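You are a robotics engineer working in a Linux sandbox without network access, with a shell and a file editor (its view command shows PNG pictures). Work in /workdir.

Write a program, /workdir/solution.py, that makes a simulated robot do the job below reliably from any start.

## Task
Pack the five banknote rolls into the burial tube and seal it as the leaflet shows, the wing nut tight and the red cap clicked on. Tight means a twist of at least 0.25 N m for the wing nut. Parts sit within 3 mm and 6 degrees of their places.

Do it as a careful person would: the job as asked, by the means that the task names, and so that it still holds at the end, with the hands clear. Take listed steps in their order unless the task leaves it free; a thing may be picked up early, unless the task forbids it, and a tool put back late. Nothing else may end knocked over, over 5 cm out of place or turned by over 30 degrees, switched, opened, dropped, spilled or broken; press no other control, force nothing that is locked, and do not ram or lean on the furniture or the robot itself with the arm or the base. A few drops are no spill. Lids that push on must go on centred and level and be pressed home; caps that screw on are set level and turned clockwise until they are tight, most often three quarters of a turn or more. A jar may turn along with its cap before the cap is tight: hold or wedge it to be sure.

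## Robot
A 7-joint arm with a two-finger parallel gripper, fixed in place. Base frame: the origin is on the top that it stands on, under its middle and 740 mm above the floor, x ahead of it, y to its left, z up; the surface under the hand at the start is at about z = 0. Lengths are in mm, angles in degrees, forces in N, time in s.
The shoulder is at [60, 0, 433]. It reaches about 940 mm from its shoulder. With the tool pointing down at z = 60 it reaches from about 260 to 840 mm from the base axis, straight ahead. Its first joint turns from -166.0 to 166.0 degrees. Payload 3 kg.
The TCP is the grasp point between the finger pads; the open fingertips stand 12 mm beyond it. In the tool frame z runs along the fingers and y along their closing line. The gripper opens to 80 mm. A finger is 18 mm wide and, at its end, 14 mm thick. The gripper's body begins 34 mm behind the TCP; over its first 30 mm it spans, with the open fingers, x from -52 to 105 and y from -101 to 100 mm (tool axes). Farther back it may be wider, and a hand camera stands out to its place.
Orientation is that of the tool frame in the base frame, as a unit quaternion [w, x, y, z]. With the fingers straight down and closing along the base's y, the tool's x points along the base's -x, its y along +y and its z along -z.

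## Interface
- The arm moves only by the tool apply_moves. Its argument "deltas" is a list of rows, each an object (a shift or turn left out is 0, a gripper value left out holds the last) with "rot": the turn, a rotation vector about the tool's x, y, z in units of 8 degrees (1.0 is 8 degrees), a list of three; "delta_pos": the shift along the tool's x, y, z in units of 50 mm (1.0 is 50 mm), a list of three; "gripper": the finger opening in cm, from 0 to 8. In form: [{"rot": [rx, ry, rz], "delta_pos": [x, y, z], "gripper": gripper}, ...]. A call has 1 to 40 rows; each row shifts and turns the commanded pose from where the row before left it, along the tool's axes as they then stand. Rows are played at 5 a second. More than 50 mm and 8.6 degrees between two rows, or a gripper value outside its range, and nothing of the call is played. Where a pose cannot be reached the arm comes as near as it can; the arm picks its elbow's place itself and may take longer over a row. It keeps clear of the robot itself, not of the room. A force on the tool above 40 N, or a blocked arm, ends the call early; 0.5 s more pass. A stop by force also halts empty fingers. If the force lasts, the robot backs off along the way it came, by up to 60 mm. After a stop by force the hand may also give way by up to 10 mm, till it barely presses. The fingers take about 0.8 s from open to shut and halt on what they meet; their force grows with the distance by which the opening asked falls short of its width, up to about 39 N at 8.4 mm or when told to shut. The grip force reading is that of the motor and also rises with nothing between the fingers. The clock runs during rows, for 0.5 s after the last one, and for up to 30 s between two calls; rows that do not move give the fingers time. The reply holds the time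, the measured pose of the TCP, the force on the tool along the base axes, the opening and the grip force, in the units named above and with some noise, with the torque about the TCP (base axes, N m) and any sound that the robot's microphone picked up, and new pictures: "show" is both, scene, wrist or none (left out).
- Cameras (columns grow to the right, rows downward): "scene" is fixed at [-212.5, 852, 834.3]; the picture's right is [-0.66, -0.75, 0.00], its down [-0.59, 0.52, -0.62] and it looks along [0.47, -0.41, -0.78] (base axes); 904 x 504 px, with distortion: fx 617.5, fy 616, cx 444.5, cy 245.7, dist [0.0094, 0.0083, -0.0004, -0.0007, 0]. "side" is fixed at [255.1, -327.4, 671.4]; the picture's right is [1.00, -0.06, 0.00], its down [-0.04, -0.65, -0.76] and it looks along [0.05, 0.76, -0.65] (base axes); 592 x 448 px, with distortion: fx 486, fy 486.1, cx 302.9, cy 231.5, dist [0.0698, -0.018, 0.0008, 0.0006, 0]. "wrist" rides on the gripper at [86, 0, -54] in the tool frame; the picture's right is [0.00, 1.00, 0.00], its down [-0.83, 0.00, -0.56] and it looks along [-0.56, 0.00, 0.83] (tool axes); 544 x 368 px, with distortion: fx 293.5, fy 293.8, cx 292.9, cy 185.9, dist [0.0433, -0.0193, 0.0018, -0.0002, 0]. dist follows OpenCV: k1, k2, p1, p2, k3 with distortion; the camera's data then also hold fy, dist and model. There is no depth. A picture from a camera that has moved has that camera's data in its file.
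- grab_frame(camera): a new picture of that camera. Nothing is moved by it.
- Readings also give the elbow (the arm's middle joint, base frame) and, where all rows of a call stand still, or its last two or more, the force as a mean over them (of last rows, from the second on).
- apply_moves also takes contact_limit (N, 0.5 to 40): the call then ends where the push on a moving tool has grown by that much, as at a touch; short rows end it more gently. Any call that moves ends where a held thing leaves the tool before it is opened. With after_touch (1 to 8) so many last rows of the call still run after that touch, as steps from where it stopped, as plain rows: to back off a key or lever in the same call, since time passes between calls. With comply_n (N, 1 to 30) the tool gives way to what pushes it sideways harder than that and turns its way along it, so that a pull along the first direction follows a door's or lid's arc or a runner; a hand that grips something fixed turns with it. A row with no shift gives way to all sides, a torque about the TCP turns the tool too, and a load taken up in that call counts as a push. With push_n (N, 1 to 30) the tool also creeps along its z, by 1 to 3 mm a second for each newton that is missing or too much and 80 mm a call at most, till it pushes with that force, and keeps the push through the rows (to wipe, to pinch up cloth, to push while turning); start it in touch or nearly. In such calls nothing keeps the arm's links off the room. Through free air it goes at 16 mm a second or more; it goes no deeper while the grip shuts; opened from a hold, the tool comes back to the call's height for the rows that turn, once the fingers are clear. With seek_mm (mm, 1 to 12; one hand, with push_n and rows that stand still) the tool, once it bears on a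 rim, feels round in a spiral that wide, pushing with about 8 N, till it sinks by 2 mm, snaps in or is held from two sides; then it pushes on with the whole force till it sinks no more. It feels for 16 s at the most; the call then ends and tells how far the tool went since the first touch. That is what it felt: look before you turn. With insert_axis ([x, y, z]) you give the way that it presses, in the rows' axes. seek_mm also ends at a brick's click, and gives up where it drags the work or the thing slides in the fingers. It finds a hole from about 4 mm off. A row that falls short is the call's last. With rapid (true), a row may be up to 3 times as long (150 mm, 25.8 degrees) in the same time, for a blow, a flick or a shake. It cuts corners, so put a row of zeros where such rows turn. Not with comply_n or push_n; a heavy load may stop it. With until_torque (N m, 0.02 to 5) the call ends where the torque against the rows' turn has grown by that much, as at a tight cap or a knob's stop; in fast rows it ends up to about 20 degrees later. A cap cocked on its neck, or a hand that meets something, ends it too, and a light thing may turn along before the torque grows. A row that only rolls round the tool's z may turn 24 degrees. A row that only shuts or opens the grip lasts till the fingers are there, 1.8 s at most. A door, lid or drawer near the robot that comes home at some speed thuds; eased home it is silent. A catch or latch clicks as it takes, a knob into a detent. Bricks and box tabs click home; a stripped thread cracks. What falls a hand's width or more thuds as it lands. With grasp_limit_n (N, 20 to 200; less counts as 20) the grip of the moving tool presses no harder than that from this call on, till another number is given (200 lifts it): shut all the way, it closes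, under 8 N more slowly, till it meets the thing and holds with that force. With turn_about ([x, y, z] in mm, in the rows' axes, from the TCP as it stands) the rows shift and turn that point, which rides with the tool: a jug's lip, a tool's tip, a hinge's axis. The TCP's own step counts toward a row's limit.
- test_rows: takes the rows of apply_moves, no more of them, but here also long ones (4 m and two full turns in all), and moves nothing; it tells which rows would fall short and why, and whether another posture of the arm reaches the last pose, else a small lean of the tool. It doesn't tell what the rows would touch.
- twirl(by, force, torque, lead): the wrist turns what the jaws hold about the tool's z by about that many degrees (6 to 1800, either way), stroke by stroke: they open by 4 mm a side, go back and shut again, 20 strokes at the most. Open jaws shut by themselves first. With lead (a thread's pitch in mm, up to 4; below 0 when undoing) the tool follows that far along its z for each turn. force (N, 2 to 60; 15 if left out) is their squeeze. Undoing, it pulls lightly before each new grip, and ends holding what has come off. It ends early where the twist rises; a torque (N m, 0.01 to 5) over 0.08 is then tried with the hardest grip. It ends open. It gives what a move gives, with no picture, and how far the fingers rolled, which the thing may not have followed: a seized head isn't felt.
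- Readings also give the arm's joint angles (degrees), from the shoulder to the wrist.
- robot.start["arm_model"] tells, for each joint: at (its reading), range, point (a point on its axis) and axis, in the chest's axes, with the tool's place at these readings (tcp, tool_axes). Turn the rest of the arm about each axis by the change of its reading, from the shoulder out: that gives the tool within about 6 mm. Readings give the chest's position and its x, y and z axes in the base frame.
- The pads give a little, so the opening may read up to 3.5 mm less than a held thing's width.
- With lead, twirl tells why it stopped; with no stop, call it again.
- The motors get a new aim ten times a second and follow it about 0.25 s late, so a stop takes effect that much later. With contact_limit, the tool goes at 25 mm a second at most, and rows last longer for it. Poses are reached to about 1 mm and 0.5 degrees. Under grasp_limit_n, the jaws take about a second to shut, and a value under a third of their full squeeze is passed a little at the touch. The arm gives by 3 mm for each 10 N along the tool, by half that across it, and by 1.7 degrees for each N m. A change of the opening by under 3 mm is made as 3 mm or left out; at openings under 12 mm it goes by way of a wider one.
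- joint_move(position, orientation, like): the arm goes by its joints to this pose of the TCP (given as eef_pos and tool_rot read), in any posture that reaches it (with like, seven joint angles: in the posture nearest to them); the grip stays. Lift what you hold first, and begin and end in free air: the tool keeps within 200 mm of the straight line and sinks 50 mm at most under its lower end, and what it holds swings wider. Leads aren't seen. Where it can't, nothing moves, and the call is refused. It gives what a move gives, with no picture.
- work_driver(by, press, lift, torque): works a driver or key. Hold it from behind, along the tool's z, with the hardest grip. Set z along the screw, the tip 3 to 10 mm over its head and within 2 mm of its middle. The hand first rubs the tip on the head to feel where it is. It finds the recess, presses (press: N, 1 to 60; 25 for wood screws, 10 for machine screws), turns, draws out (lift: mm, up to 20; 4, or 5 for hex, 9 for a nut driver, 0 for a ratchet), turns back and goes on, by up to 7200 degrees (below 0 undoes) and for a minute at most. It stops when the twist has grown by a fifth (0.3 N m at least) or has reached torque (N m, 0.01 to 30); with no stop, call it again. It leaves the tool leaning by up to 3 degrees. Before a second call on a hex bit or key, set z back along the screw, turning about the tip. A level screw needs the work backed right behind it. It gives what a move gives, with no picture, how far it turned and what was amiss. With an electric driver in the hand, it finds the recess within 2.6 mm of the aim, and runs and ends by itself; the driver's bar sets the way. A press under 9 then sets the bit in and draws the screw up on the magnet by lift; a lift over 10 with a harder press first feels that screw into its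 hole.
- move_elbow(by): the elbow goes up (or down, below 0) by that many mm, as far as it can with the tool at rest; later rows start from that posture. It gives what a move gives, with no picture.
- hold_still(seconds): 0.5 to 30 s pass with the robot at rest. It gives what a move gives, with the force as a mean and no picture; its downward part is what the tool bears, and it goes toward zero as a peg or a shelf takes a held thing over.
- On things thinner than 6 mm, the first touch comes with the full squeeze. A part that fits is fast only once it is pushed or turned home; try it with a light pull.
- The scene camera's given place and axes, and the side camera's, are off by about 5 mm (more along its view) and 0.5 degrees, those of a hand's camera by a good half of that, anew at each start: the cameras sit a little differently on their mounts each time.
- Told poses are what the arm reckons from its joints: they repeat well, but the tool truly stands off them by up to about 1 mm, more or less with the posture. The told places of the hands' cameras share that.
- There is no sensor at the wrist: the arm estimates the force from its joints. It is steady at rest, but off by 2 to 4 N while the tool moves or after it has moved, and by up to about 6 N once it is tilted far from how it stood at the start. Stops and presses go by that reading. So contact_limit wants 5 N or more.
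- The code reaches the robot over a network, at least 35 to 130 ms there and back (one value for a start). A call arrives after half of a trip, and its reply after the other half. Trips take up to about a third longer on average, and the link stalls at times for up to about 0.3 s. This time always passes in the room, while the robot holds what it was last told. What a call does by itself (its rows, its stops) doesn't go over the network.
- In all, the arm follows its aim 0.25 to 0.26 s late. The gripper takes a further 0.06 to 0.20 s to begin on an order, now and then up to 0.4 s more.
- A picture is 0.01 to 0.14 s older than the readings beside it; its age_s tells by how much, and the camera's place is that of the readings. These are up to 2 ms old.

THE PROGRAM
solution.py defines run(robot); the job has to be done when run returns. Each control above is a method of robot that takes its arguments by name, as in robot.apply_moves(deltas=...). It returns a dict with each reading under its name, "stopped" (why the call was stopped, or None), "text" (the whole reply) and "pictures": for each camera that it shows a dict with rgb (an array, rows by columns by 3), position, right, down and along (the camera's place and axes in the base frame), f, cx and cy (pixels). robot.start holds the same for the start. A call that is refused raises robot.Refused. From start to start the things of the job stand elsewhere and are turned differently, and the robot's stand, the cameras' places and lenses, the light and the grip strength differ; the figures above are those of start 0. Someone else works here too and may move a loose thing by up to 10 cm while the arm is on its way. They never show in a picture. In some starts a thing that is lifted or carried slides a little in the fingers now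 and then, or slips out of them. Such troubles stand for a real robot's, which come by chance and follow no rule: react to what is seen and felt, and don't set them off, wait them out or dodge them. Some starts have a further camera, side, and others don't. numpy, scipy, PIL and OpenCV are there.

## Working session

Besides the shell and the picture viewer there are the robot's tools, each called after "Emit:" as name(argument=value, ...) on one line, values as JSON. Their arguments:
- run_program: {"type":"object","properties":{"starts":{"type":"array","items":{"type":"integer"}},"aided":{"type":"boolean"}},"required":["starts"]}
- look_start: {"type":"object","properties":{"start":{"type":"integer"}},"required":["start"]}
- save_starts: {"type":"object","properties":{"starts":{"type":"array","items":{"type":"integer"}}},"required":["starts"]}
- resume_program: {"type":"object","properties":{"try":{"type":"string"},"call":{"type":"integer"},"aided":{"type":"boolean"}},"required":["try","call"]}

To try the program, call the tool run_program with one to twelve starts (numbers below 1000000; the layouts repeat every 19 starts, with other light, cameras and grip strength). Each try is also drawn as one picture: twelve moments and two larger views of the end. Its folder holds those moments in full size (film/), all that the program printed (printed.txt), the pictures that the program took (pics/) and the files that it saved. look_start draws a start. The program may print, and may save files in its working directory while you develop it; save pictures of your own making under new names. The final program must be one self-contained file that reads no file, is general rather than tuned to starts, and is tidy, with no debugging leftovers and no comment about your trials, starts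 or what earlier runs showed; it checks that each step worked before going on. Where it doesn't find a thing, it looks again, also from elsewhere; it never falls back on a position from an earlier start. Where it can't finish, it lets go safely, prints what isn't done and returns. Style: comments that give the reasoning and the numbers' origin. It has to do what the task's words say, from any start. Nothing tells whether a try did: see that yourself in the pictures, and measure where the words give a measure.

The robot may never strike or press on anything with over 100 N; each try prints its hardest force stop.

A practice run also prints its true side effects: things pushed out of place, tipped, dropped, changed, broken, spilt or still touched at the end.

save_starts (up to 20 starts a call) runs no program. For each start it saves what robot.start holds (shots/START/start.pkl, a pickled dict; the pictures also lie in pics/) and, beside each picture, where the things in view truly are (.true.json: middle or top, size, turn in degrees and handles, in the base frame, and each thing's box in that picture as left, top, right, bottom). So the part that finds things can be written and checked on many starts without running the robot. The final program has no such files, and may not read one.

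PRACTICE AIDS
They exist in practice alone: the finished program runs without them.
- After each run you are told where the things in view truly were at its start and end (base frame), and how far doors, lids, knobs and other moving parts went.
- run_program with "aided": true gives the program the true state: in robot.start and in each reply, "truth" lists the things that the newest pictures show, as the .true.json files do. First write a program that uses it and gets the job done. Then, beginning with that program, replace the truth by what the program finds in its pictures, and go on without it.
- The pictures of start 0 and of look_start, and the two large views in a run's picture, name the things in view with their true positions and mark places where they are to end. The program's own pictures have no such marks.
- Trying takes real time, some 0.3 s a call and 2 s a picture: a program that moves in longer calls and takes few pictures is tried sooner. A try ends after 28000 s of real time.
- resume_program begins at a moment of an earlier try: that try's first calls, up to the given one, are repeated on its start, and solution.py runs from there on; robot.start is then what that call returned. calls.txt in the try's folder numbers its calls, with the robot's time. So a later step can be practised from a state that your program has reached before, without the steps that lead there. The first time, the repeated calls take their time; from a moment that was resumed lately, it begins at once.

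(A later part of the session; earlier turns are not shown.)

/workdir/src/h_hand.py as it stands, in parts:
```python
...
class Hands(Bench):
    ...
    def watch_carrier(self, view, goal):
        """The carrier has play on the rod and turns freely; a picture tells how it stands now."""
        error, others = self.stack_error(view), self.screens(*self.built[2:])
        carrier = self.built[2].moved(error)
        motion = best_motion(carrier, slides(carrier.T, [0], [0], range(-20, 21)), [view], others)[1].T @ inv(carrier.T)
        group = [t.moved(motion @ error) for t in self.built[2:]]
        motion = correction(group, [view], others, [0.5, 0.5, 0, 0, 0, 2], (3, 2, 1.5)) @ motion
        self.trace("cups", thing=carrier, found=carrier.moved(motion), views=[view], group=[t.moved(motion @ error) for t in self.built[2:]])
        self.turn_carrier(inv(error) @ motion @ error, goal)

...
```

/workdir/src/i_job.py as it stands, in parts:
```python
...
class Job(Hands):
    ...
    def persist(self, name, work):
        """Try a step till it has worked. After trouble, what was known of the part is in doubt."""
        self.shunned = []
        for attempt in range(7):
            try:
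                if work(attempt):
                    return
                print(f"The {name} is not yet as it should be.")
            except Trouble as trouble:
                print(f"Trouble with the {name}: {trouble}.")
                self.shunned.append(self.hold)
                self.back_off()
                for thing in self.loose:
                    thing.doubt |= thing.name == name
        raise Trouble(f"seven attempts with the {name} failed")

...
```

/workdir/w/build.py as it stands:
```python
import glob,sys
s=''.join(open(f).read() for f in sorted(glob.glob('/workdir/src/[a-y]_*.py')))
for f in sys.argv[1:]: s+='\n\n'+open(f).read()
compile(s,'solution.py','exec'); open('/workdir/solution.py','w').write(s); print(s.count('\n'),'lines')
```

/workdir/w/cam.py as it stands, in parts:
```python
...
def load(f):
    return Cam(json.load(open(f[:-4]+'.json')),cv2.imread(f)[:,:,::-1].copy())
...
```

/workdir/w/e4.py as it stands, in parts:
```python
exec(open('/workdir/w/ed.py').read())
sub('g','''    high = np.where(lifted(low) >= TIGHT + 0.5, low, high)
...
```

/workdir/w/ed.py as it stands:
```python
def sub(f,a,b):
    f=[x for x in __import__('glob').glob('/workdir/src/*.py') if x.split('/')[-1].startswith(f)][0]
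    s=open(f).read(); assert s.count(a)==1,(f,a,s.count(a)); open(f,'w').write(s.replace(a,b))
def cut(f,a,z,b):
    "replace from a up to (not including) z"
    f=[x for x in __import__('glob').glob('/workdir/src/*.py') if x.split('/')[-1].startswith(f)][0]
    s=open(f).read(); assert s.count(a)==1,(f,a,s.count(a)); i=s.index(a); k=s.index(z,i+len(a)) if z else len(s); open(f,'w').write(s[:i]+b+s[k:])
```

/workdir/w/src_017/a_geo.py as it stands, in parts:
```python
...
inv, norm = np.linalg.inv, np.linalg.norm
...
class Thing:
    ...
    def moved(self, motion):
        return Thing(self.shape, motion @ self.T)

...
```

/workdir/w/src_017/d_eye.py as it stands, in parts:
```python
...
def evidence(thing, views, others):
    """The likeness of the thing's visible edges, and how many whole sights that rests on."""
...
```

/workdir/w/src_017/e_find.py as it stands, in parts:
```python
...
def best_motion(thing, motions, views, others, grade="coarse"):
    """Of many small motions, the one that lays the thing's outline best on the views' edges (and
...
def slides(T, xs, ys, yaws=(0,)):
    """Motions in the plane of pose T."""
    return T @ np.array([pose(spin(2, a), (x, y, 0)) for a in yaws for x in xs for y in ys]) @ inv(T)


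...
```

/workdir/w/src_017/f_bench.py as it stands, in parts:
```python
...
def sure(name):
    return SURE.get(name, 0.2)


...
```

```bash
cd /workdir; head -n 8 w/o1.txt w/o2.txt | cut -c1-220; tail -n 1 w/o1.txt w/o2.txt; sed -n 40,80p w/mock.py
```

```text
==> w/o1.txt <==
The roll is not yet as it should be.
The roll is not on the table; it may have got to its place after all.
The roll is not yet as it should be.
The roll is not on the table; it may have got to its place after all.
The roll is not yet as it should be.
The roll is not on the table; it may have got to its place after all.
The roll is not yet as it should be.
The roll is not on the table; it may have got to its place after all.

==> w/o2.txt <==
  !! call 173 gap -1.7
  !! call 174 gap -35.7
  !! call 175 gap -44.4
  !! call 176 gap -43.3
  !! call 177 gap -32.5
  !! call 178 gap -32.5
  !! call 179 gap -28.5
The roll is not yet as it should be.
==> w/o1.txt <==
end 417 calls 149 s [('ring', 0.0, 0.0, 10.0), ('puck', 0.0, 0.0, 24.0), ('carrier', 0.0, 0.0, 38.0), ('roll', 11.0, 33.0, 42.0), ('roll', -28.0, -21.0, 42.0), ('roll', 11.0, -34.0, 42.0), ('roll', 36.0, 0.0, 42.0), ('roll', -29.0, 20.0, 42.0), ('pipe', 47.0, -186.0, 0.0), ('lid', -108.0, -175.0, 0.0), ('washer', -35.0, -338.0, 0.0), ('nut', 18.0, -327.0, 0.0), ('cap', 127.0, -297.0, 7.0)]

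==> w/o2.txt <==
end 415 calls 144 s [('ring', 0.0, 0.0, 10.0), ('puck', 0.0, 0.0, 24.0), ('carrier', 0.0, 0.0, 38.0), ('roll', 35.0, 0.0, 42.0), ('roll', 15.0, 27.0, 42.0), ('roll', 11.0, -33.0, 42.0), ('roll', -29.0, -21.0, 42.0), ('roll', -29.0, 21.0, 42.0), ('pipe', 40.0, -160.0, 0.0), ('lid', -108.0, -175.0, 0.0), ('washer', 22.0, -295.0, 0.0), ('nut', 94.0, -248.0, 0.0), ('cap', 1.0, -360.0, 7.0)]
        return {'eef_pos':s.T[:3,3].copy(),'tool_rot':[w,x,y,z],'width':s.w,'joint angles':s.q,'force':[0,0,0],'torque':[0,0,max(0,s.turned-2160)*.02+s.rng.normal()*.1],'grasp_force':0,'clock':s.clock,'stopped':stopped,'text':'','pictures':{'wrist':s.picture()} if show else {},
          'truth':[dict(name=t.name,centre=t.middle,tilt=round(tilt_of(t.T))) for t in s.L]}
    def go(s,T,q):
        s.T,s.q=T,q
        if s.held is not None: s.L[s.held[0]]=Thing(s.L[s.held[0]].shape,T@s.held[1])
        b=s.b; fixed=[b.table,b.board,b.frame,b.fittings,b.walls,b.foot,b.leaflet,STAND]
        g=min(gap(put(T,HAND_BODY),fixed+s.L,far=5),gap(put(T,finger_points(round(s.w))),fixed,far=5),arm_gap(q,fixed)+8)
        if g<0.3 and s.least[1]!=s.n: print(f'  !! call {s.n+1} gap {g:.1f}'); s.least=(g,s.n)
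    def drop(s):
        i=s.held[0]; t=s.L[i]; s.held=None; b=s.b; off=t.T[:2,3]-b.foot.T[:2,3]; R=t.T[:3,:3]; R=swing(R[:,2],Z)[:3,:3]@R if tilt_of(t.T)<40 else R
        if norm(off)<3: s.L[i]=Thing(t.shape,pose(R,put(b.foot.T,Z*(SEATS[t.name]-(t.name=='nut')*min(7.5,s.turned/288)))))
        elif t.name=='roll' and norm(off)<40: s.L[i]=Thing(t.shape,pose(R,np.r_[t.T[:2,3],50]))
        else: t=Thing(t.shape,pose(R,t.T[:3,3])); s.L[i]=t.moved(shift(Z*(b.level(t.middle)-t.skin[:,2].min())))
    def apply_moves(s,deltas,show=None,**o):
        assert 1<=len(deltas)<=40
        for r in deltas:
            s.clock+=.2
            if 'gripper' in r:
                w=r['gripper']*10; assert 0<=w<=80
                if s.held is not None and w>s.w: s.drop()
                if s.held is None:
                    ys=np.arange(-s.w/2,s.w/2+.1,.25); G=np.array([(x,y,z) for y in ys for x in(-6,0,6) for z in(-1,4,9,11)]); old=s.w; s.w=w
                    for i,t in enumerate(s.L):
                        k=t.shape.distance(put(inv(t.T)@s.T,G))<0
                        if k.any() and np.ptp(G[k,1])>w+1: s.w=float(np.ptp(G[k,1])); s.held=(i,shift([0,-(G[k,1].max()+G[k,1].min())/2,0])@inv(s.T)@t.T)
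            d=np.array(r.get('delta_pos',[0,0,0]))*50; a=np.array(r.get('rot',[0,0,0]))*8; assert norm(d)<=50 and (norm(a)<=8.6 or norm(a[:2])+norm(d)<.5 and norm(a)<=24),(d,a)
            T=s.T@shift(d)@turn(a)
            if s.held is not None and 'contact_limit' in o and put(T@s.held[1],s.L[s.held[0]].shape.skin)[:,2].min()<s.b.level(T[:3,3])-.3: return s.reply(show,'contact')
            if 'contact_limit' in o and s.w<1 and T[2,3]<213.9: return s.reply(show,'contact')
            s.go(T,follow(s.q[None],[T])[0,-1])
            if s.held is not None and s.L[s.held[0]].name=='nut' and norm(d)<.5 and a[2]>1:
                s.turned+=a[2]
                if 'until_torque' in o and (s.turned>2175 or s.rng.random()<.01): return s.reply(show,'torque')
            if s.held is not None and d@T[2,:3]>10 and s.rng.random()<s.slip: s.drop(); s.w=0.; return s.reply(show,'the held thing left the tool')
        return s.reply(show)
    def joint_move(s,position,orientation,like):
        for q in np.linspace(s.q,like,8): s.go(frames(q)[6],q)
        s.clock+=2; return s.reply()
os.makedirs(f'/tmp/mock{sys.argv[1]}',exist_ok=True); os.chdir(f'/tmp/mock{sys.argv[1]}'); os.system('rm -f *')
for f in sys.argv[2:]: exec(compile(open('/workdir/'+f).read(),f,'exec'))
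m=Mock(int(sys.argv[1])); t0=time.time(); run(m); print('end',m.n,'calls',round(time.time()-t0),'s',[(t.name,*put(inv(m.b.foot.T),t.T[:3,3]).round().tolist()) for t in m.L])
```

```bash
cd /workdir; export OMP_NUM_THREADS=1 OPENBLAS_NUM_THREADS=1; sed -i 's/for attempt in range(7):/for attempt in range(int(__import__("os").environ.get("TRIES", 7))):/' src/i_job.py; (TRIES=2 timeout 560 python3 w/mock.py 9 w/dev.py > w/o1.txt 2>&1 & TRIES=2 timeout 560 python3 w/mock.py 8 w/dev.py > w/o2.txt 2>&1; wait); sed -i 's/int(__import__("os").environ.get("TRIES", 7))/7/' src/i_job.py; for s in 9 8; do awk '/== roll/{n++} n>=4' /tmp/mock$s/log.txt | cut -c1-200 | head -34; done
```

```text
== roll at call 143
#145 139s examined roll d[-0.2 -0.  -0. ] r[0.  0.1 0. ] E[-0.1 -0.1  0. ] t90/90 merit=0.5
#145 139s ends roll d[0. 0. 0.] r[0. 0. 0.] E[-0.1 -0.1  0. ] t90/90 clear=0.0
#147 141s examined roll d[-0.2 -0.1 -0. ] r[0.  0.1 0. ] E[-0.1 -0.1  0. ] t90/90 merit=0.53
#147 141s ends roll d[0. 0. 0.] r[0. 0. 0.] E[-0.1 -0.1  0. ] t90/90 clear=0.0
#149 143s examined roll d[-0.2 -0.  -0. ] r[0.  0.1 0.1] E[-0.1 -0.1  0. ] t90/90 merit=0.54
#149 143s ends roll d[0. 0. 0.] r[0. 0. 0.] E[-0.1 -0.1  0. ] t90/90 clear=0.0
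#149 143s restage p[281.  399.5 147.3] w80.0 g0 F[0 0 0] place=[ 227.9 -310.     8.1] take=29.5 leave=31.74 lean=62 w=24.0
#152 148s relocated roll d[ 0.1 -0.4  0. ] r[ 0. -0.  0.] E[-0.  -0.5  0. ] t90/90 merit=0.56 sights=0.94
#154 148s relocated roll d[0.  0.2 0. ] r[-0. -0.  0.] E[ 0.  -0.3  0. ] t90/90 merit=0.58 sights=1.0
#157 150s gripped p[313.1 421.2  17.7] w23.75 g0 F[0 0 0] off[ 0. -0. -0.] 
#161 156s in hand roll d[ 0.   0.3 -0. ] r[ 0. -0. -0.] E[-0.1  0.2 -0.3] t0/180 merit=0.53
   #163 STOP apply_moves: contact
#163 159s lowered p[ 230.8 -315.3   62.3] w23.75 g0 F[0 0 0] off[-0.  -0.   0.1] lift=0.0
#165 160s plan roll p[ 230.8 -315.3  189.1] w32.0 g0 F[0 0 0] take=13.64 leave=20.31 lean=12 w=24.0
#167 163s relocated roll d[ 0.2 -0.2  0. ] r[0. 0. 0.] E[0.1 0.1 0. ] t0/180 merit=0.63 sights=1.0
#169 163s relocated roll d[-0.1  0.   0. ] r[ 0.  0. -0.] E[0.  0.1 0. ] t0/180 merit=0.64 sights=1.0
#172 165s gripped p[ 229.5 -312.6   69.4] w23.75 g0 F[0 0 0] off[-0.  0. -0.] 
#175 169s in hand roll d[ 0.1  0.1 -0.3] r[-0.  -0.1  0. ] E[ 0.  -0.  -0.3] t0/179 merit=0.58
#175 169s stack None d[ 0.1 -0.   0.8] r[ 0.1 -0.  -0. ] 
#175 169s cups carrier d[-0. -0.  0.] r[-0.  -0.  -0.1] E[ 0.1 -0.1  0.1] t0/0 
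#175 169s stack None d[ 0.1 -0.   0.8] r[ 0.1 -0.   0. ] 
#177 170s stack None d[ 0.1 -0.   0.3] r[ 0.1 -0.1 -0. ] 
#177 170s cups carrier d[ 0. -0. -0.] r[-0. -0. -0.] E[ 0.2 -0.1 -0.4] t0/0 
#177 170s stack None d[0.1 0.  0.3] r[ 0.1 -0.1  0. ] 
#179 172s lowered p[386.4   0.1 113.3] w23.75 g0 F[0 0 0] off[-0.  -0.   2.4] lift=2.41
#180 172s stack None d[ 0.1 -0.   0.2] r[ 0.1 -0.1  0. ] 
#180 172s cups carrier d[ 0. -0.  0.] r[-0. -0. -0.] E[ 0.2 -0.1 -0.5] t0/0 
#183 174s stack None d[0.1 0.  0.9] r[ 0. -0.  0.] 
#183 174s placed roll d[-0.3 -0.3  0.9] r[-0.  -0.1  0.1] E[24.  33.3 -0.1] t0/0 merit=0.0 sights=0.75 free=0.0 dz=46.85 tilt=2.02
#186 178s stack None d[ 0.1 -0.   0.5] r[ 0.1 -0.1  0. ] 
#186 178s placed roll d[0.3 1.  0.7] r[-0.1  0.4  0. ] E[ 24.9 -32.3  -0.2] t1/0 merit=0.0 sights=0.76 free=0.0 dz=15.1 tilt=4.81
#189 182s stack None d[ 0.  -0.   0.6] r[ 0.1 -0.1  0. ] 
#189 182s placed roll d[-0.2  0.   0.6] r[ 0.  -0.1  0.1] E[ 24.3 -33.3  -0.4] t0/0 merit=0.0 sights=0.57 free=0.0 dz=10.9 tilt=5.23
== roll at call 159
#159 157s plan roll p[393.5 288.9 213.9] w80.0 g0 F[0 0 0] take=17.99 leave=32.78 lean=-75 w=24.0
#161 160s relocated roll d[-0.4 -0.   0. ] r[-0.   0.   0.1] E[-0.4 -0.1  0. ] t90/90 merit=0.5 sights=1.0
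#163 160s relocated roll d[0.1 0.  0. ] r[ 0.  0. -0.] E[-0.3 -0.1  0. ] t90/90 merit=0.52 sights=1.0
#166 162s gripped p[483.  555.8  16.1] w23.75 g0 F[0 0 0] off[-0.  0. -0.] 
#170 168s in hand roll d[-0.1 -0.4 -0. ] r[-0.1  0.   0. ] E[-0.1 -0.4  0.3] t1/180 merit=0.64
#170 168s stack None d[0.4 1.  0.4] r[-0.  0. -0.] 
#170 168s cups carrier d[-0. -0.  0.] r[ -0.1  -0.2 -20. ] E[-0.3  0.7 -0.2] t0/0 
#170 168s stack None d[0.4 1.  0.4] r[-0.  0. -0.] 
#172 170s in hand roll d[-0. -0.  0.] r[-0.  0. -0.] E[-0.3 -0.4  0.3] t1/180 merit=0.48
#172 170s stack None d[-0.2 -0.4  0.6] r[ 0.  -0.   0.1] 
#172 170s cups carrier d[-0.1 -0.5  0. ] r[ -0.1  -0.1 -19. ] E[-1.1 -1.1 -0. ] t0/0 
#172 170s stack None d[-0.1 -0.3  0.3] r[ 0.  -0.   0.2] 
  !! call 173 gap -1.7
  !! call 174 gap -35.7
#174 172s lowered p[380.5 320.7 108.4] w23.75 g0 F[0 0 0] off[-0.   0.   1.7] lift=1.72
  !! call 175 gap -44.4
#175 173s stack None d[-0.6 -0.2  0.4] r[ 0.  0. -0.] 
#175 173s cups carrier d[ 0.  -0.2 -0. ] r[ 0.1  0.1 12.8] E[-1.5 -1.2 -0.2] t0/0 
  !! call 176 gap -43.3
#176 175s cranked p[366.8 328.9 108.4] w23.75 g0 F[0 0 0] off=-26.57
  !! call 177 gap -32.5
#177 175s stack None d[-0.5 -0.3  0.4] r[ 0.   0.  -0.1] 
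#177 175s cups carrier d[-0.  -0.2 -0. ] r[ 0.   0.1 14.6] E[-1.4 -1.5 -0.2] t0/0 
  !! call 178 gap -32.5
  !! call 179 gap -28.5
#180 177s stack None d[0.7 0.5 0.5] r[-0.  0. -0.] 
#180 177s placed roll d[0.7 0.5 0.5] r[-0.  0. -0.] E[-17.4  29.5  -0.4] t0/0 merit=0.0 sights=0.0 free=0.0 dz=4.0 tilt=0.49
#183 181s stack None d[0.1 0.3 0.2] r[-0.1  0.   0. ] 
#183 181s placed roll d[-0.4  0.6  0.1] r[-0.3  0.2 -0. ] E[-18.5  29.6  -0.8] t1/0 merit=0.0 sights=0.8 free=0.05 dz=48.82 tilt=8.08
#186 185s stack None d[-0.   0.   0.3] r[ 0.2 -0.  -0. ] 
#186 185s placed roll d[0.2 0.1 0.4] r[-0.1 -0.4  0.1] E[-17.9  29.1  -0.5] t1/0 merit=0.0 sights=0.56 free=0.0 dz=67.34 tilt=8.19
The roll is not yet as it should be.
#188 187s examined p[379.2 343.4 208.2] w80.0 g0 F[0 0 0] merit=0
```

```bash
cd /workdir; python3 -c "
import cv2,numpy as np,pickle
ims=[pickle.load(open(f'/tmp/mock8/p{n}_cups.pkl','rb'))['rgb'][:,:,::-1] for n in (170,172,175)]
cv2.imwrite('w/m.png',np.hstack(ims))"; grep -h "cups carrier" runs/017_start*/log.txt | awk '{print}' | sed 's/.*r\[//; s/\].*//' | awk '{print ($3<0?-$3:$3)}' | sort -n | awk '{a[NR]=$1} END{print NR, a[int(NR*.5)], a[int(NR*.9)], a[int(NR*.97)], a[NR-3], a[NR-2], a[NR-1], a[NR]}'
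```

```text
146 0.2 3.2 18.7 19.8 20.3 20.6 20.7
```

View /workdir/w/m.png

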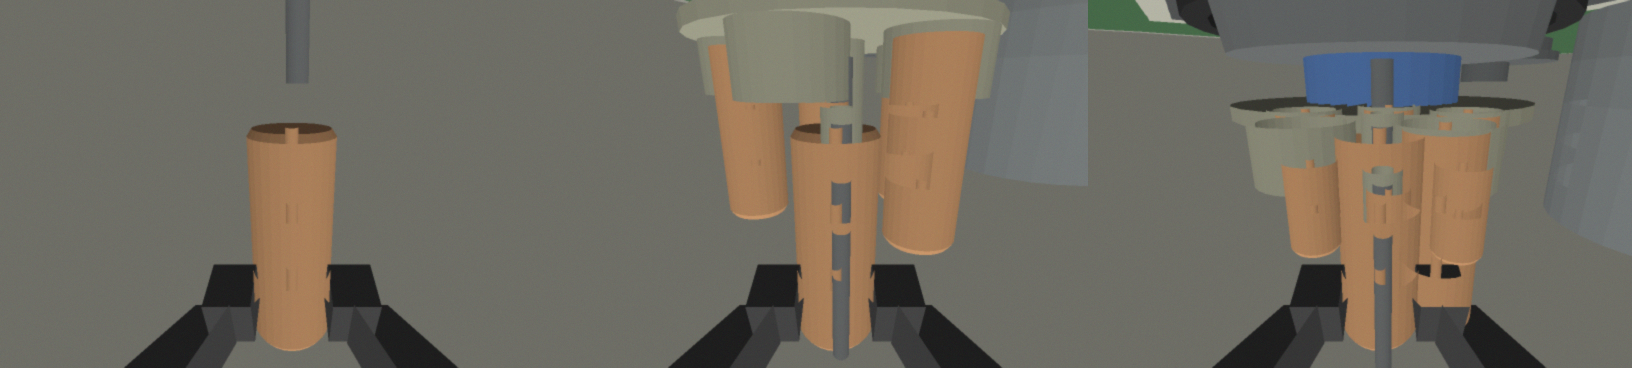

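```bash
cd /workdir; export OMP_NUM_THREADS=1 OPENBLAS_NUM_THREADS=1; cat src/d_eye.py | sed -n '95,210p'; grep -H "cups carrier\|cranked" runs/017_start*/log.txt | awk '{s=$0; sub(/.*r\[/,"",s); sub(/\].*/,"",s); n=split(s,a," "); if (a[3]>5||a[3]<-5|| /cranked/) print}' | cut -c10-130
```

```text
    @cached_property
    def edgels(self):
        """The pixels on the crests of edges, and the edges' directions there."""
        strength = np.abs(self.slopes).astype(np.float32)
        v, u = np.nonzero((strength > 4) & (self.clear > 0))
        uv, half = np.c_[u, v].astype(float), np.angle(self.slopes[v, u]) / 2
        normal = np.c_[np.cos(half), np.sin(half)]
        crest = strength[v, u] >= np.maximum(sample(strength, uv + normal), sample(strength, uv - normal))
        return uv[crest], normal[crest] @ [[0, 1], [-1, 0]]

    @cached_property
    def tints(self):
        """Masks of the kit's colours, from log(red / green) and log(blue / green) after the
        picture's own greys are set to 0. The bounds lie halfway from grey to each colour."""
        log = np.log(blur(self.rgb, 0.9) + 4)
        a, b = log[..., 0] - log[..., 1], log[..., 2] - log[..., 1]
        grey = np.hypot(a + 0.05, b + 0.15) < 0.17      # the room's light is a little yellow
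        if grey.mean() > 0.03:
            a, b = a - np.median(a[grey]), b - np.median(b[grey])
        lit = self.rgb.max(2) > 25
        red = (a > 0.5) & (b > -0.35 * a)
        masks = {"green": (blur(a, 1.2) < -0.13) & (b < 0), "blue": (a < -0.1) & (b > 0.18),
                 "orange": (a > 0.16) & (b < 0.03) & ~red, "red": red}
        return {name: (mask & lit).astype(np.float32) for name, mask in masks.items()}

    def likeness(self, P, T, grade):
        """How well the picture's edges run along a model's (about 0 by chance, up to 1): as a plain
        mean, and as the geometric mean of the best and the worst direction, in which one straight
        line alone counts for nothing. P and T may hold many poses of the model."""
        uv = self.pixels(P)
        dx, dy = np.moveaxis(unit(self.pixels(P + T * 0.2) - uv), -1, 0)
        edge = sample(self.fields[grade], uv)
        agreement = self.sees(uv) * (edge[..., 0] * (dy * dy - dx * dx) - 2 * edge[..., 1] * dx * dy)

        def determinant(w, floor):
            return ((w * dx * dx).sum(-1) + floor) * ((w * dy * dy).sum(-1) + floor) - (w * dx * dy).sum(-1) ** 2

        mean = agreement.mean(-1)
        return mean, (mean > 0) * np.sqrt(np.maximum(determinant(agreement, 0), 0) / determinant(1, 0.5))

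    def outline(self, thing, others):
        """The thing's edge points and tangents that this picture can show, and their share of all."""
        P, T = thing.shape.outline(put(inv(thing.T), self.eye))
        P, T = put(thing.T, P), T @ thing.T[:3, :3].T
        keep = self.sees(self.pixels(P))
        keep[keep] = ~hidden(P[keep], self.eye, others)
        return P[keep], T[keep], keep.mean()

    def sightings(self, thing, others, reach):
        """For the thing's edge points: the point, how many pixels its image moves across the edge
        for each mm along the base axes, and how far off (up to reach) the picture's edge is."""
        P, T, _ = self.outline(thing, others)
        uv, side = self.pixels(P), unit(np.cross(P - self.eye, T))
        along = unit(self.pixels(P + T * 0.1) - uv)
        across = along @ [[0, 1], [-1, 0]]
        gain = side * ((self.pixels(P + side * 0.1) - uv) * across).sum(1, keepdims=True) / 0.1
        s = np.arange(-reach - 1, reach + 1.01, 0.5)
        line = uv[:, None] + across[:, None] * s[:, None]
        profile = sum(sample(self.smooth, line + k * along[:, None], cv2.INTER_CUBIC) for k in (-1.3, 0, 1.3)) / 3
        step = norm(profile[:, 2:] - profile[:, :-2], axis=2)
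        before, here, after, s = step[:, :-2], step[:, 1:-1], step[:, 2:], s[2:-2]
        merit = here * (here >= before) * (here >= after) * np.exp(-0.85 * (s / reach) ** 2)
        best = np.arange(len(P)), merit.argmax(1)
        before, here, after = before[best], here[best], after[best]
        offset = s[best[1]] + 0.25 * (before - after) / np.minimum(before - 2 * here + after, -1e-6)
        found = (merit[best] > 0) & (here > 1.6 * self.grain)
        return P[found], gain[found], offset[found]


def motion(x, centre):
    """A small shift and turn (six numbers) about a centre."""
    return shift(x[:3]) @ about(centre, turn(x[3:]))


def levers(P, gain, centre):
    """Pixels of offset for each of the six numbers of a motion about the centre."""
    return np.c_[gain, np.radians(np.cross(P - centre, gain))]


def robust_step(J, offsets, reach, so_far):
    """The step that best explains the offsets, in units of each unknown's expected size. Stray
    edges are weighted down; errors of neighbouring points are alike, so each counts as 0.7 px."""
    step = np.zeros(J.shape[1])
    for _ in range(4):
        weights = 2 / (1 + ((offsets - J @ step) / (reach / 4)) ** 2)
        step = np.linalg.solve(J.T @ (J * weights[:, None]) + np.eye(len(step)), J.T @ (weights * offsets) - so_far)
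    return step


def correction(things, views, others, slack, reaches=(5, 3.5, 2.5, 2, 1.5), axes=np.eye(3)):
    """The motion that brings things, moved as one, onto their edges in the views. slack is how
    far the first of them may be off: three shifts and three turns, along the given axes."""
    basis, total, moved = np.kron(np.eye(2), axes) * slack, np.zeros(6), np.eye(4)
    for reach in reaches:
        now = [thing.moved(moved) for thing in things]
        P, gain, offsets = joined(view.sightings(thing, others + [t for t in now if t is not thing], reach)
                                  for view in views for thing in now)
        step = robust_step(levers(P, gain, now[0].middle) @ basis, offsets, reach, total)
        total += step
        moved = motion(basis @ step, now[0].middle) @ moved
    return moved


def fit(thing, *arguments, **options):
    return thing.moved(correction([thing], *arguments, **options))


def evidence(thing, views, others):
    """The likeness of the thing's visible edges, and how many whole sights that rests on."""
    total = sights = 0.0
    for view in views:
        P, T, share = view.outline(thing, others)
        if len(P):
            total, sights = total + share * view.likeness(P, T, "fine")[1], sights + share
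    return total / (sights + 0.1), sights
start19/log.txt:#124 254s cranked p[319.8 422.9 111.4] w23.0 g24.8 F[0.4 1.  0.6] off=-3.16
start19/log.txt:#148 297s cups carrier d[0.2 0.1 0. ] r[  0.1  -0.  -20.7] E[-0.2 -2.  -0. ] t0/0 
start19/log.txt:#150 301s cups carrier d[ 0.1 -0.4  0. ] r[-0.1 -0.  20.3] E[ 0.7 -1.9 -0.2] t0/0 
start19/log.txt:#154 307s cranked p[386.3 402.2 104.4] w23.0 g25.5 F[ 1.3 -0.4  1.6] off=-1.56
start24/log.txt:#105 229s cranked p[ 246.4 -206.5  103.1] w22.9 g23.6 F[-2.6  0.8  1.3] off=3.47
start24/log.txt:#187 379s cranked p[ 230.6 -281.   111.3] w23.0 g22.3 F[-1.2 -0.9  0. ] off=2.3
start25/log.txt:#168 335s cranked p[387.   52.1 112.9] w23.0 g23.5 F[ 1.2 -2.7  0. ] off=-2.46
start25/log.txt:#169 335s cups carrier d[-0.2 -0.   0. ] r[-0.  -0.   6.6] E[ 0.8 -0.7 -0.1] t0/0 
start26/log.txt:#144 284s cups carrier d[-0.2 -0.5  0. ] r[  0.   -0.  -20.6] E[-1.5 -1.9  0.2] t0/0 
start26/log.txt:#146 287s cups carrier d[-0.1 -0.  -0. ] r[-0.   0.  19.8] E[-0.9 -0.6  0.4] t0/0 
start27/log.txt:#107 219s cranked p[363.2 264.3 111.6] w22.9 g21.1 F[-0.9  0.3 -0.3] off=-2.56
start27/log.txt:#127 253s cranked p[318.8 322.2 111.7] w22.9 g22.1 F[0.2 0.1 0.1] off=-1.54
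start27/log.txt:#151 297s cups carrier d[-0.  -0.1  0. ] r[  0.   -0.1 -19.2] E[ 0.4 -0.8 -0.4] t0/0 
start27/log.txt:#153 300s cups carrier d[ 0. -0. -0.] r[-0.   0.  18.7] E[-0.4 -1.  -0.6] t0/0 
start29/log.txt:#86 180s cranked p[ 276.9 -175.1  105.3] w23.1 g22.8 F[ 0.7 -0.3 -1.1] off=-3.68
start29/log.txt:#107 221s cups carrier d[ 0.4 -0.1 -0. ] r[ 0.  -0.  -5.8] E[ 0.6  0.7 -0.7] t0/0 
start29/log.txt:#108 222s cranked p[ 313.3 -138.9  111.7] w23.1 g22.8 F[-0.9  1.6  0.2] off=-6.13
start29/log.txt:#129 258s cranked p[ 301.7 -209.8  110.8] w23.1 g22.4 F[-0.7  0.5 -0.6] off=-3.27
start29/log.txt:#192 374s cranked p[ 342.9 -203.5  119.3] w23.1 g22.9 F[-1.7  0.  -1.3] off=-3.61
start30/log.txt:#86 177s cranked p[319.2  23.7 105. ] w22.9 g25.7 F[-0.9  2.2  2.5] off=-1.76
start30/log.txt:#107 212s cranked p[319.2 -27.2 105.2] w23.0 g25.6 F[-1.9  0.   0.2] off=-3.65
start31/log.txt:#86 174s cranked p[318.   24.5 117.5] w22.8 g24.2 F[ 1.8 -1.4  0.3] off=-4.1
```

```bash
cd /workdir; export OMP_NUM_THREADS=1 OPENBLAS_NUM_THREADS=1; cat > w/e5.py <<'E'
exec(open('/workdir/w/ed.py').read())
sub('h','''        motion = best_motion(carrier, slides(carrier.T, [0], [0], range(-20, 21)), [view], others)[1].T @ inv(carrier.T)
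''','''        found = best_motion(carrier, slides(carrier.T, [0], [0], range(-20, 21)), [view], others)[1]
        likeness, sights = evidence(found, [view], others)
        if sights < 0.25 or likeness < 0.5 * sure("carrier"):
            return      # with the camera's side of the hand down, it is out of view from high up
        motion = found.T @ inv(carrier.T)
''')
sub('h','''views=[view], group=[t.moved(motion @ error) for t in self.built[2:]])''','''views=[view], group=[t.moved(motion @ error) for t in self.built[2:]], like=likeness, sights=sights)''')
E
python3 w/e5.py; python3 w/build.py w/dev.py; sed -i "s/        elif t.name=='roll' and norm(off)<40: s.L\[i\]=Thing(t.shape,pose(R,np.r_\[t.T\[:2,3\],50\]))/        elif t.name=='roll' and norm(t.middle[:2]-b.foot.T[:2,3])<40: s.L[i]=Thing(t.shape,pose(np.eye(3),np.r_[t.middle[:2],50]))/" w/mock.py;  (timeout 560 python3 w/mock.py 9 w/dev.py > w/o1.txt 2>&1 & timeout 560 python3 w/mock.py 8 w/dev.py > w/o2.txt 2>&1; wait); cat w/o1.txt w/o2.txt | cut -c1-400; grep -h cups /tmp/mock[89]/log.txt | sed 's/.*like/like/' | tr '\n' ';'
```

```text
2086 lines
The cap is not yet as it should be.
The cap is not yet as it should be.
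The tube is packed and sealed.
end 398 calls 184 s [('ring', 0.0, 0.0, 10.0), ('puck', 0.0, 0.0, 24.0), ('carrier', 0.0, 0.0, 38.0), ('roll', 11.0, 33.0, 42.0), ('roll', -28.0, -21.0, 42.0), ('roll', 11.0, -34.0, 42.0), ('roll', 35.0, 0.0, 42.0), ('roll', -29.0, 20.0, 42.0), ('pipe', 0.0, 0.0, 16.0), ('lid', 0.0, 0.0, 116.0), ('washer', 0.0, 0.0, 148.0), ('nut', 0.0, 0.0, 156.0), ('cap', 0.0, 0.0, 177.0)]
The cap is not yet as it should be.
The cap is not on the table; it may have got to its place after all.
The cap is not yet as it should be.
The cap is not on the table; it may have got to its place after all.
The cap is not yet as it should be.
The cap is not on the table; it may have got to its place after all.
The cap is not yet as it should be.
The cap is not on the table; it may have got to its place after all.
The cap is not yet as it should be.
The cap is not on the table; it may have got to its place after all.
The cap is not yet as it should be.
The cap is not on the table; it may have got to its place after all.
The cap is not yet as it should be.
Stopped: seven attempts with the cap failed. Not done: put the cap on, click the cap home.
end 612 calls 190 s [('ring', 0.0, 0.0, 10.0), ('puck', 0.0, 0.0, 24.0), ('carrier', 0.0, 0.0, 38.0), ('roll', 35.0, 0.0, 42.0), ('roll', 11.0, 34.0, 42.0), ('roll', 11.0, -33.0, 42.0), ('roll', -29.0, -20.0, 42.0), ('roll', -28.0, 21.0, 42.0), ('pipe', 0.0, 0.0, 16.0), ('lid', 0.0, 0.0, 116.0), ('washer', 0.0, 0.0, 148.0), ('nut', 0.0, 0.0, 156.0), ('cap', 0.0, 0.0, 177.0)]
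like=0.43 sights=0.93;like=0.51 sights=0.89;like=0.54 sights=0.88;like=0.27 sights=0.42;like=0.51 sights=0.81;like=0.5 sights=0.78;like=0.4 sights=0.93;like=0.39 sights=0.88;like=0.33 sights=0.85;like=0.47 sights=0.84;like=0.35 sights=0.78;like=0.28 sights=0.73;like=0.35 sights=0.72;like=0.44 sights=0.67;like=0.46 sights=0.69;like=0.36 sights=0.26;like=0.33 sights=0.54;like=0.41 sights=0.63;like=0.42 sights=0.91;like=0.37 sights=0.82;like=0.36 sights=0.79;like=0.37 sights=0.92;like=0.33 sights=0.8;like=0.31 sights=0.78;like=0.32 sights=0.93;like=0.28 sights=0.91;like=0.24 sights=0.9;
```

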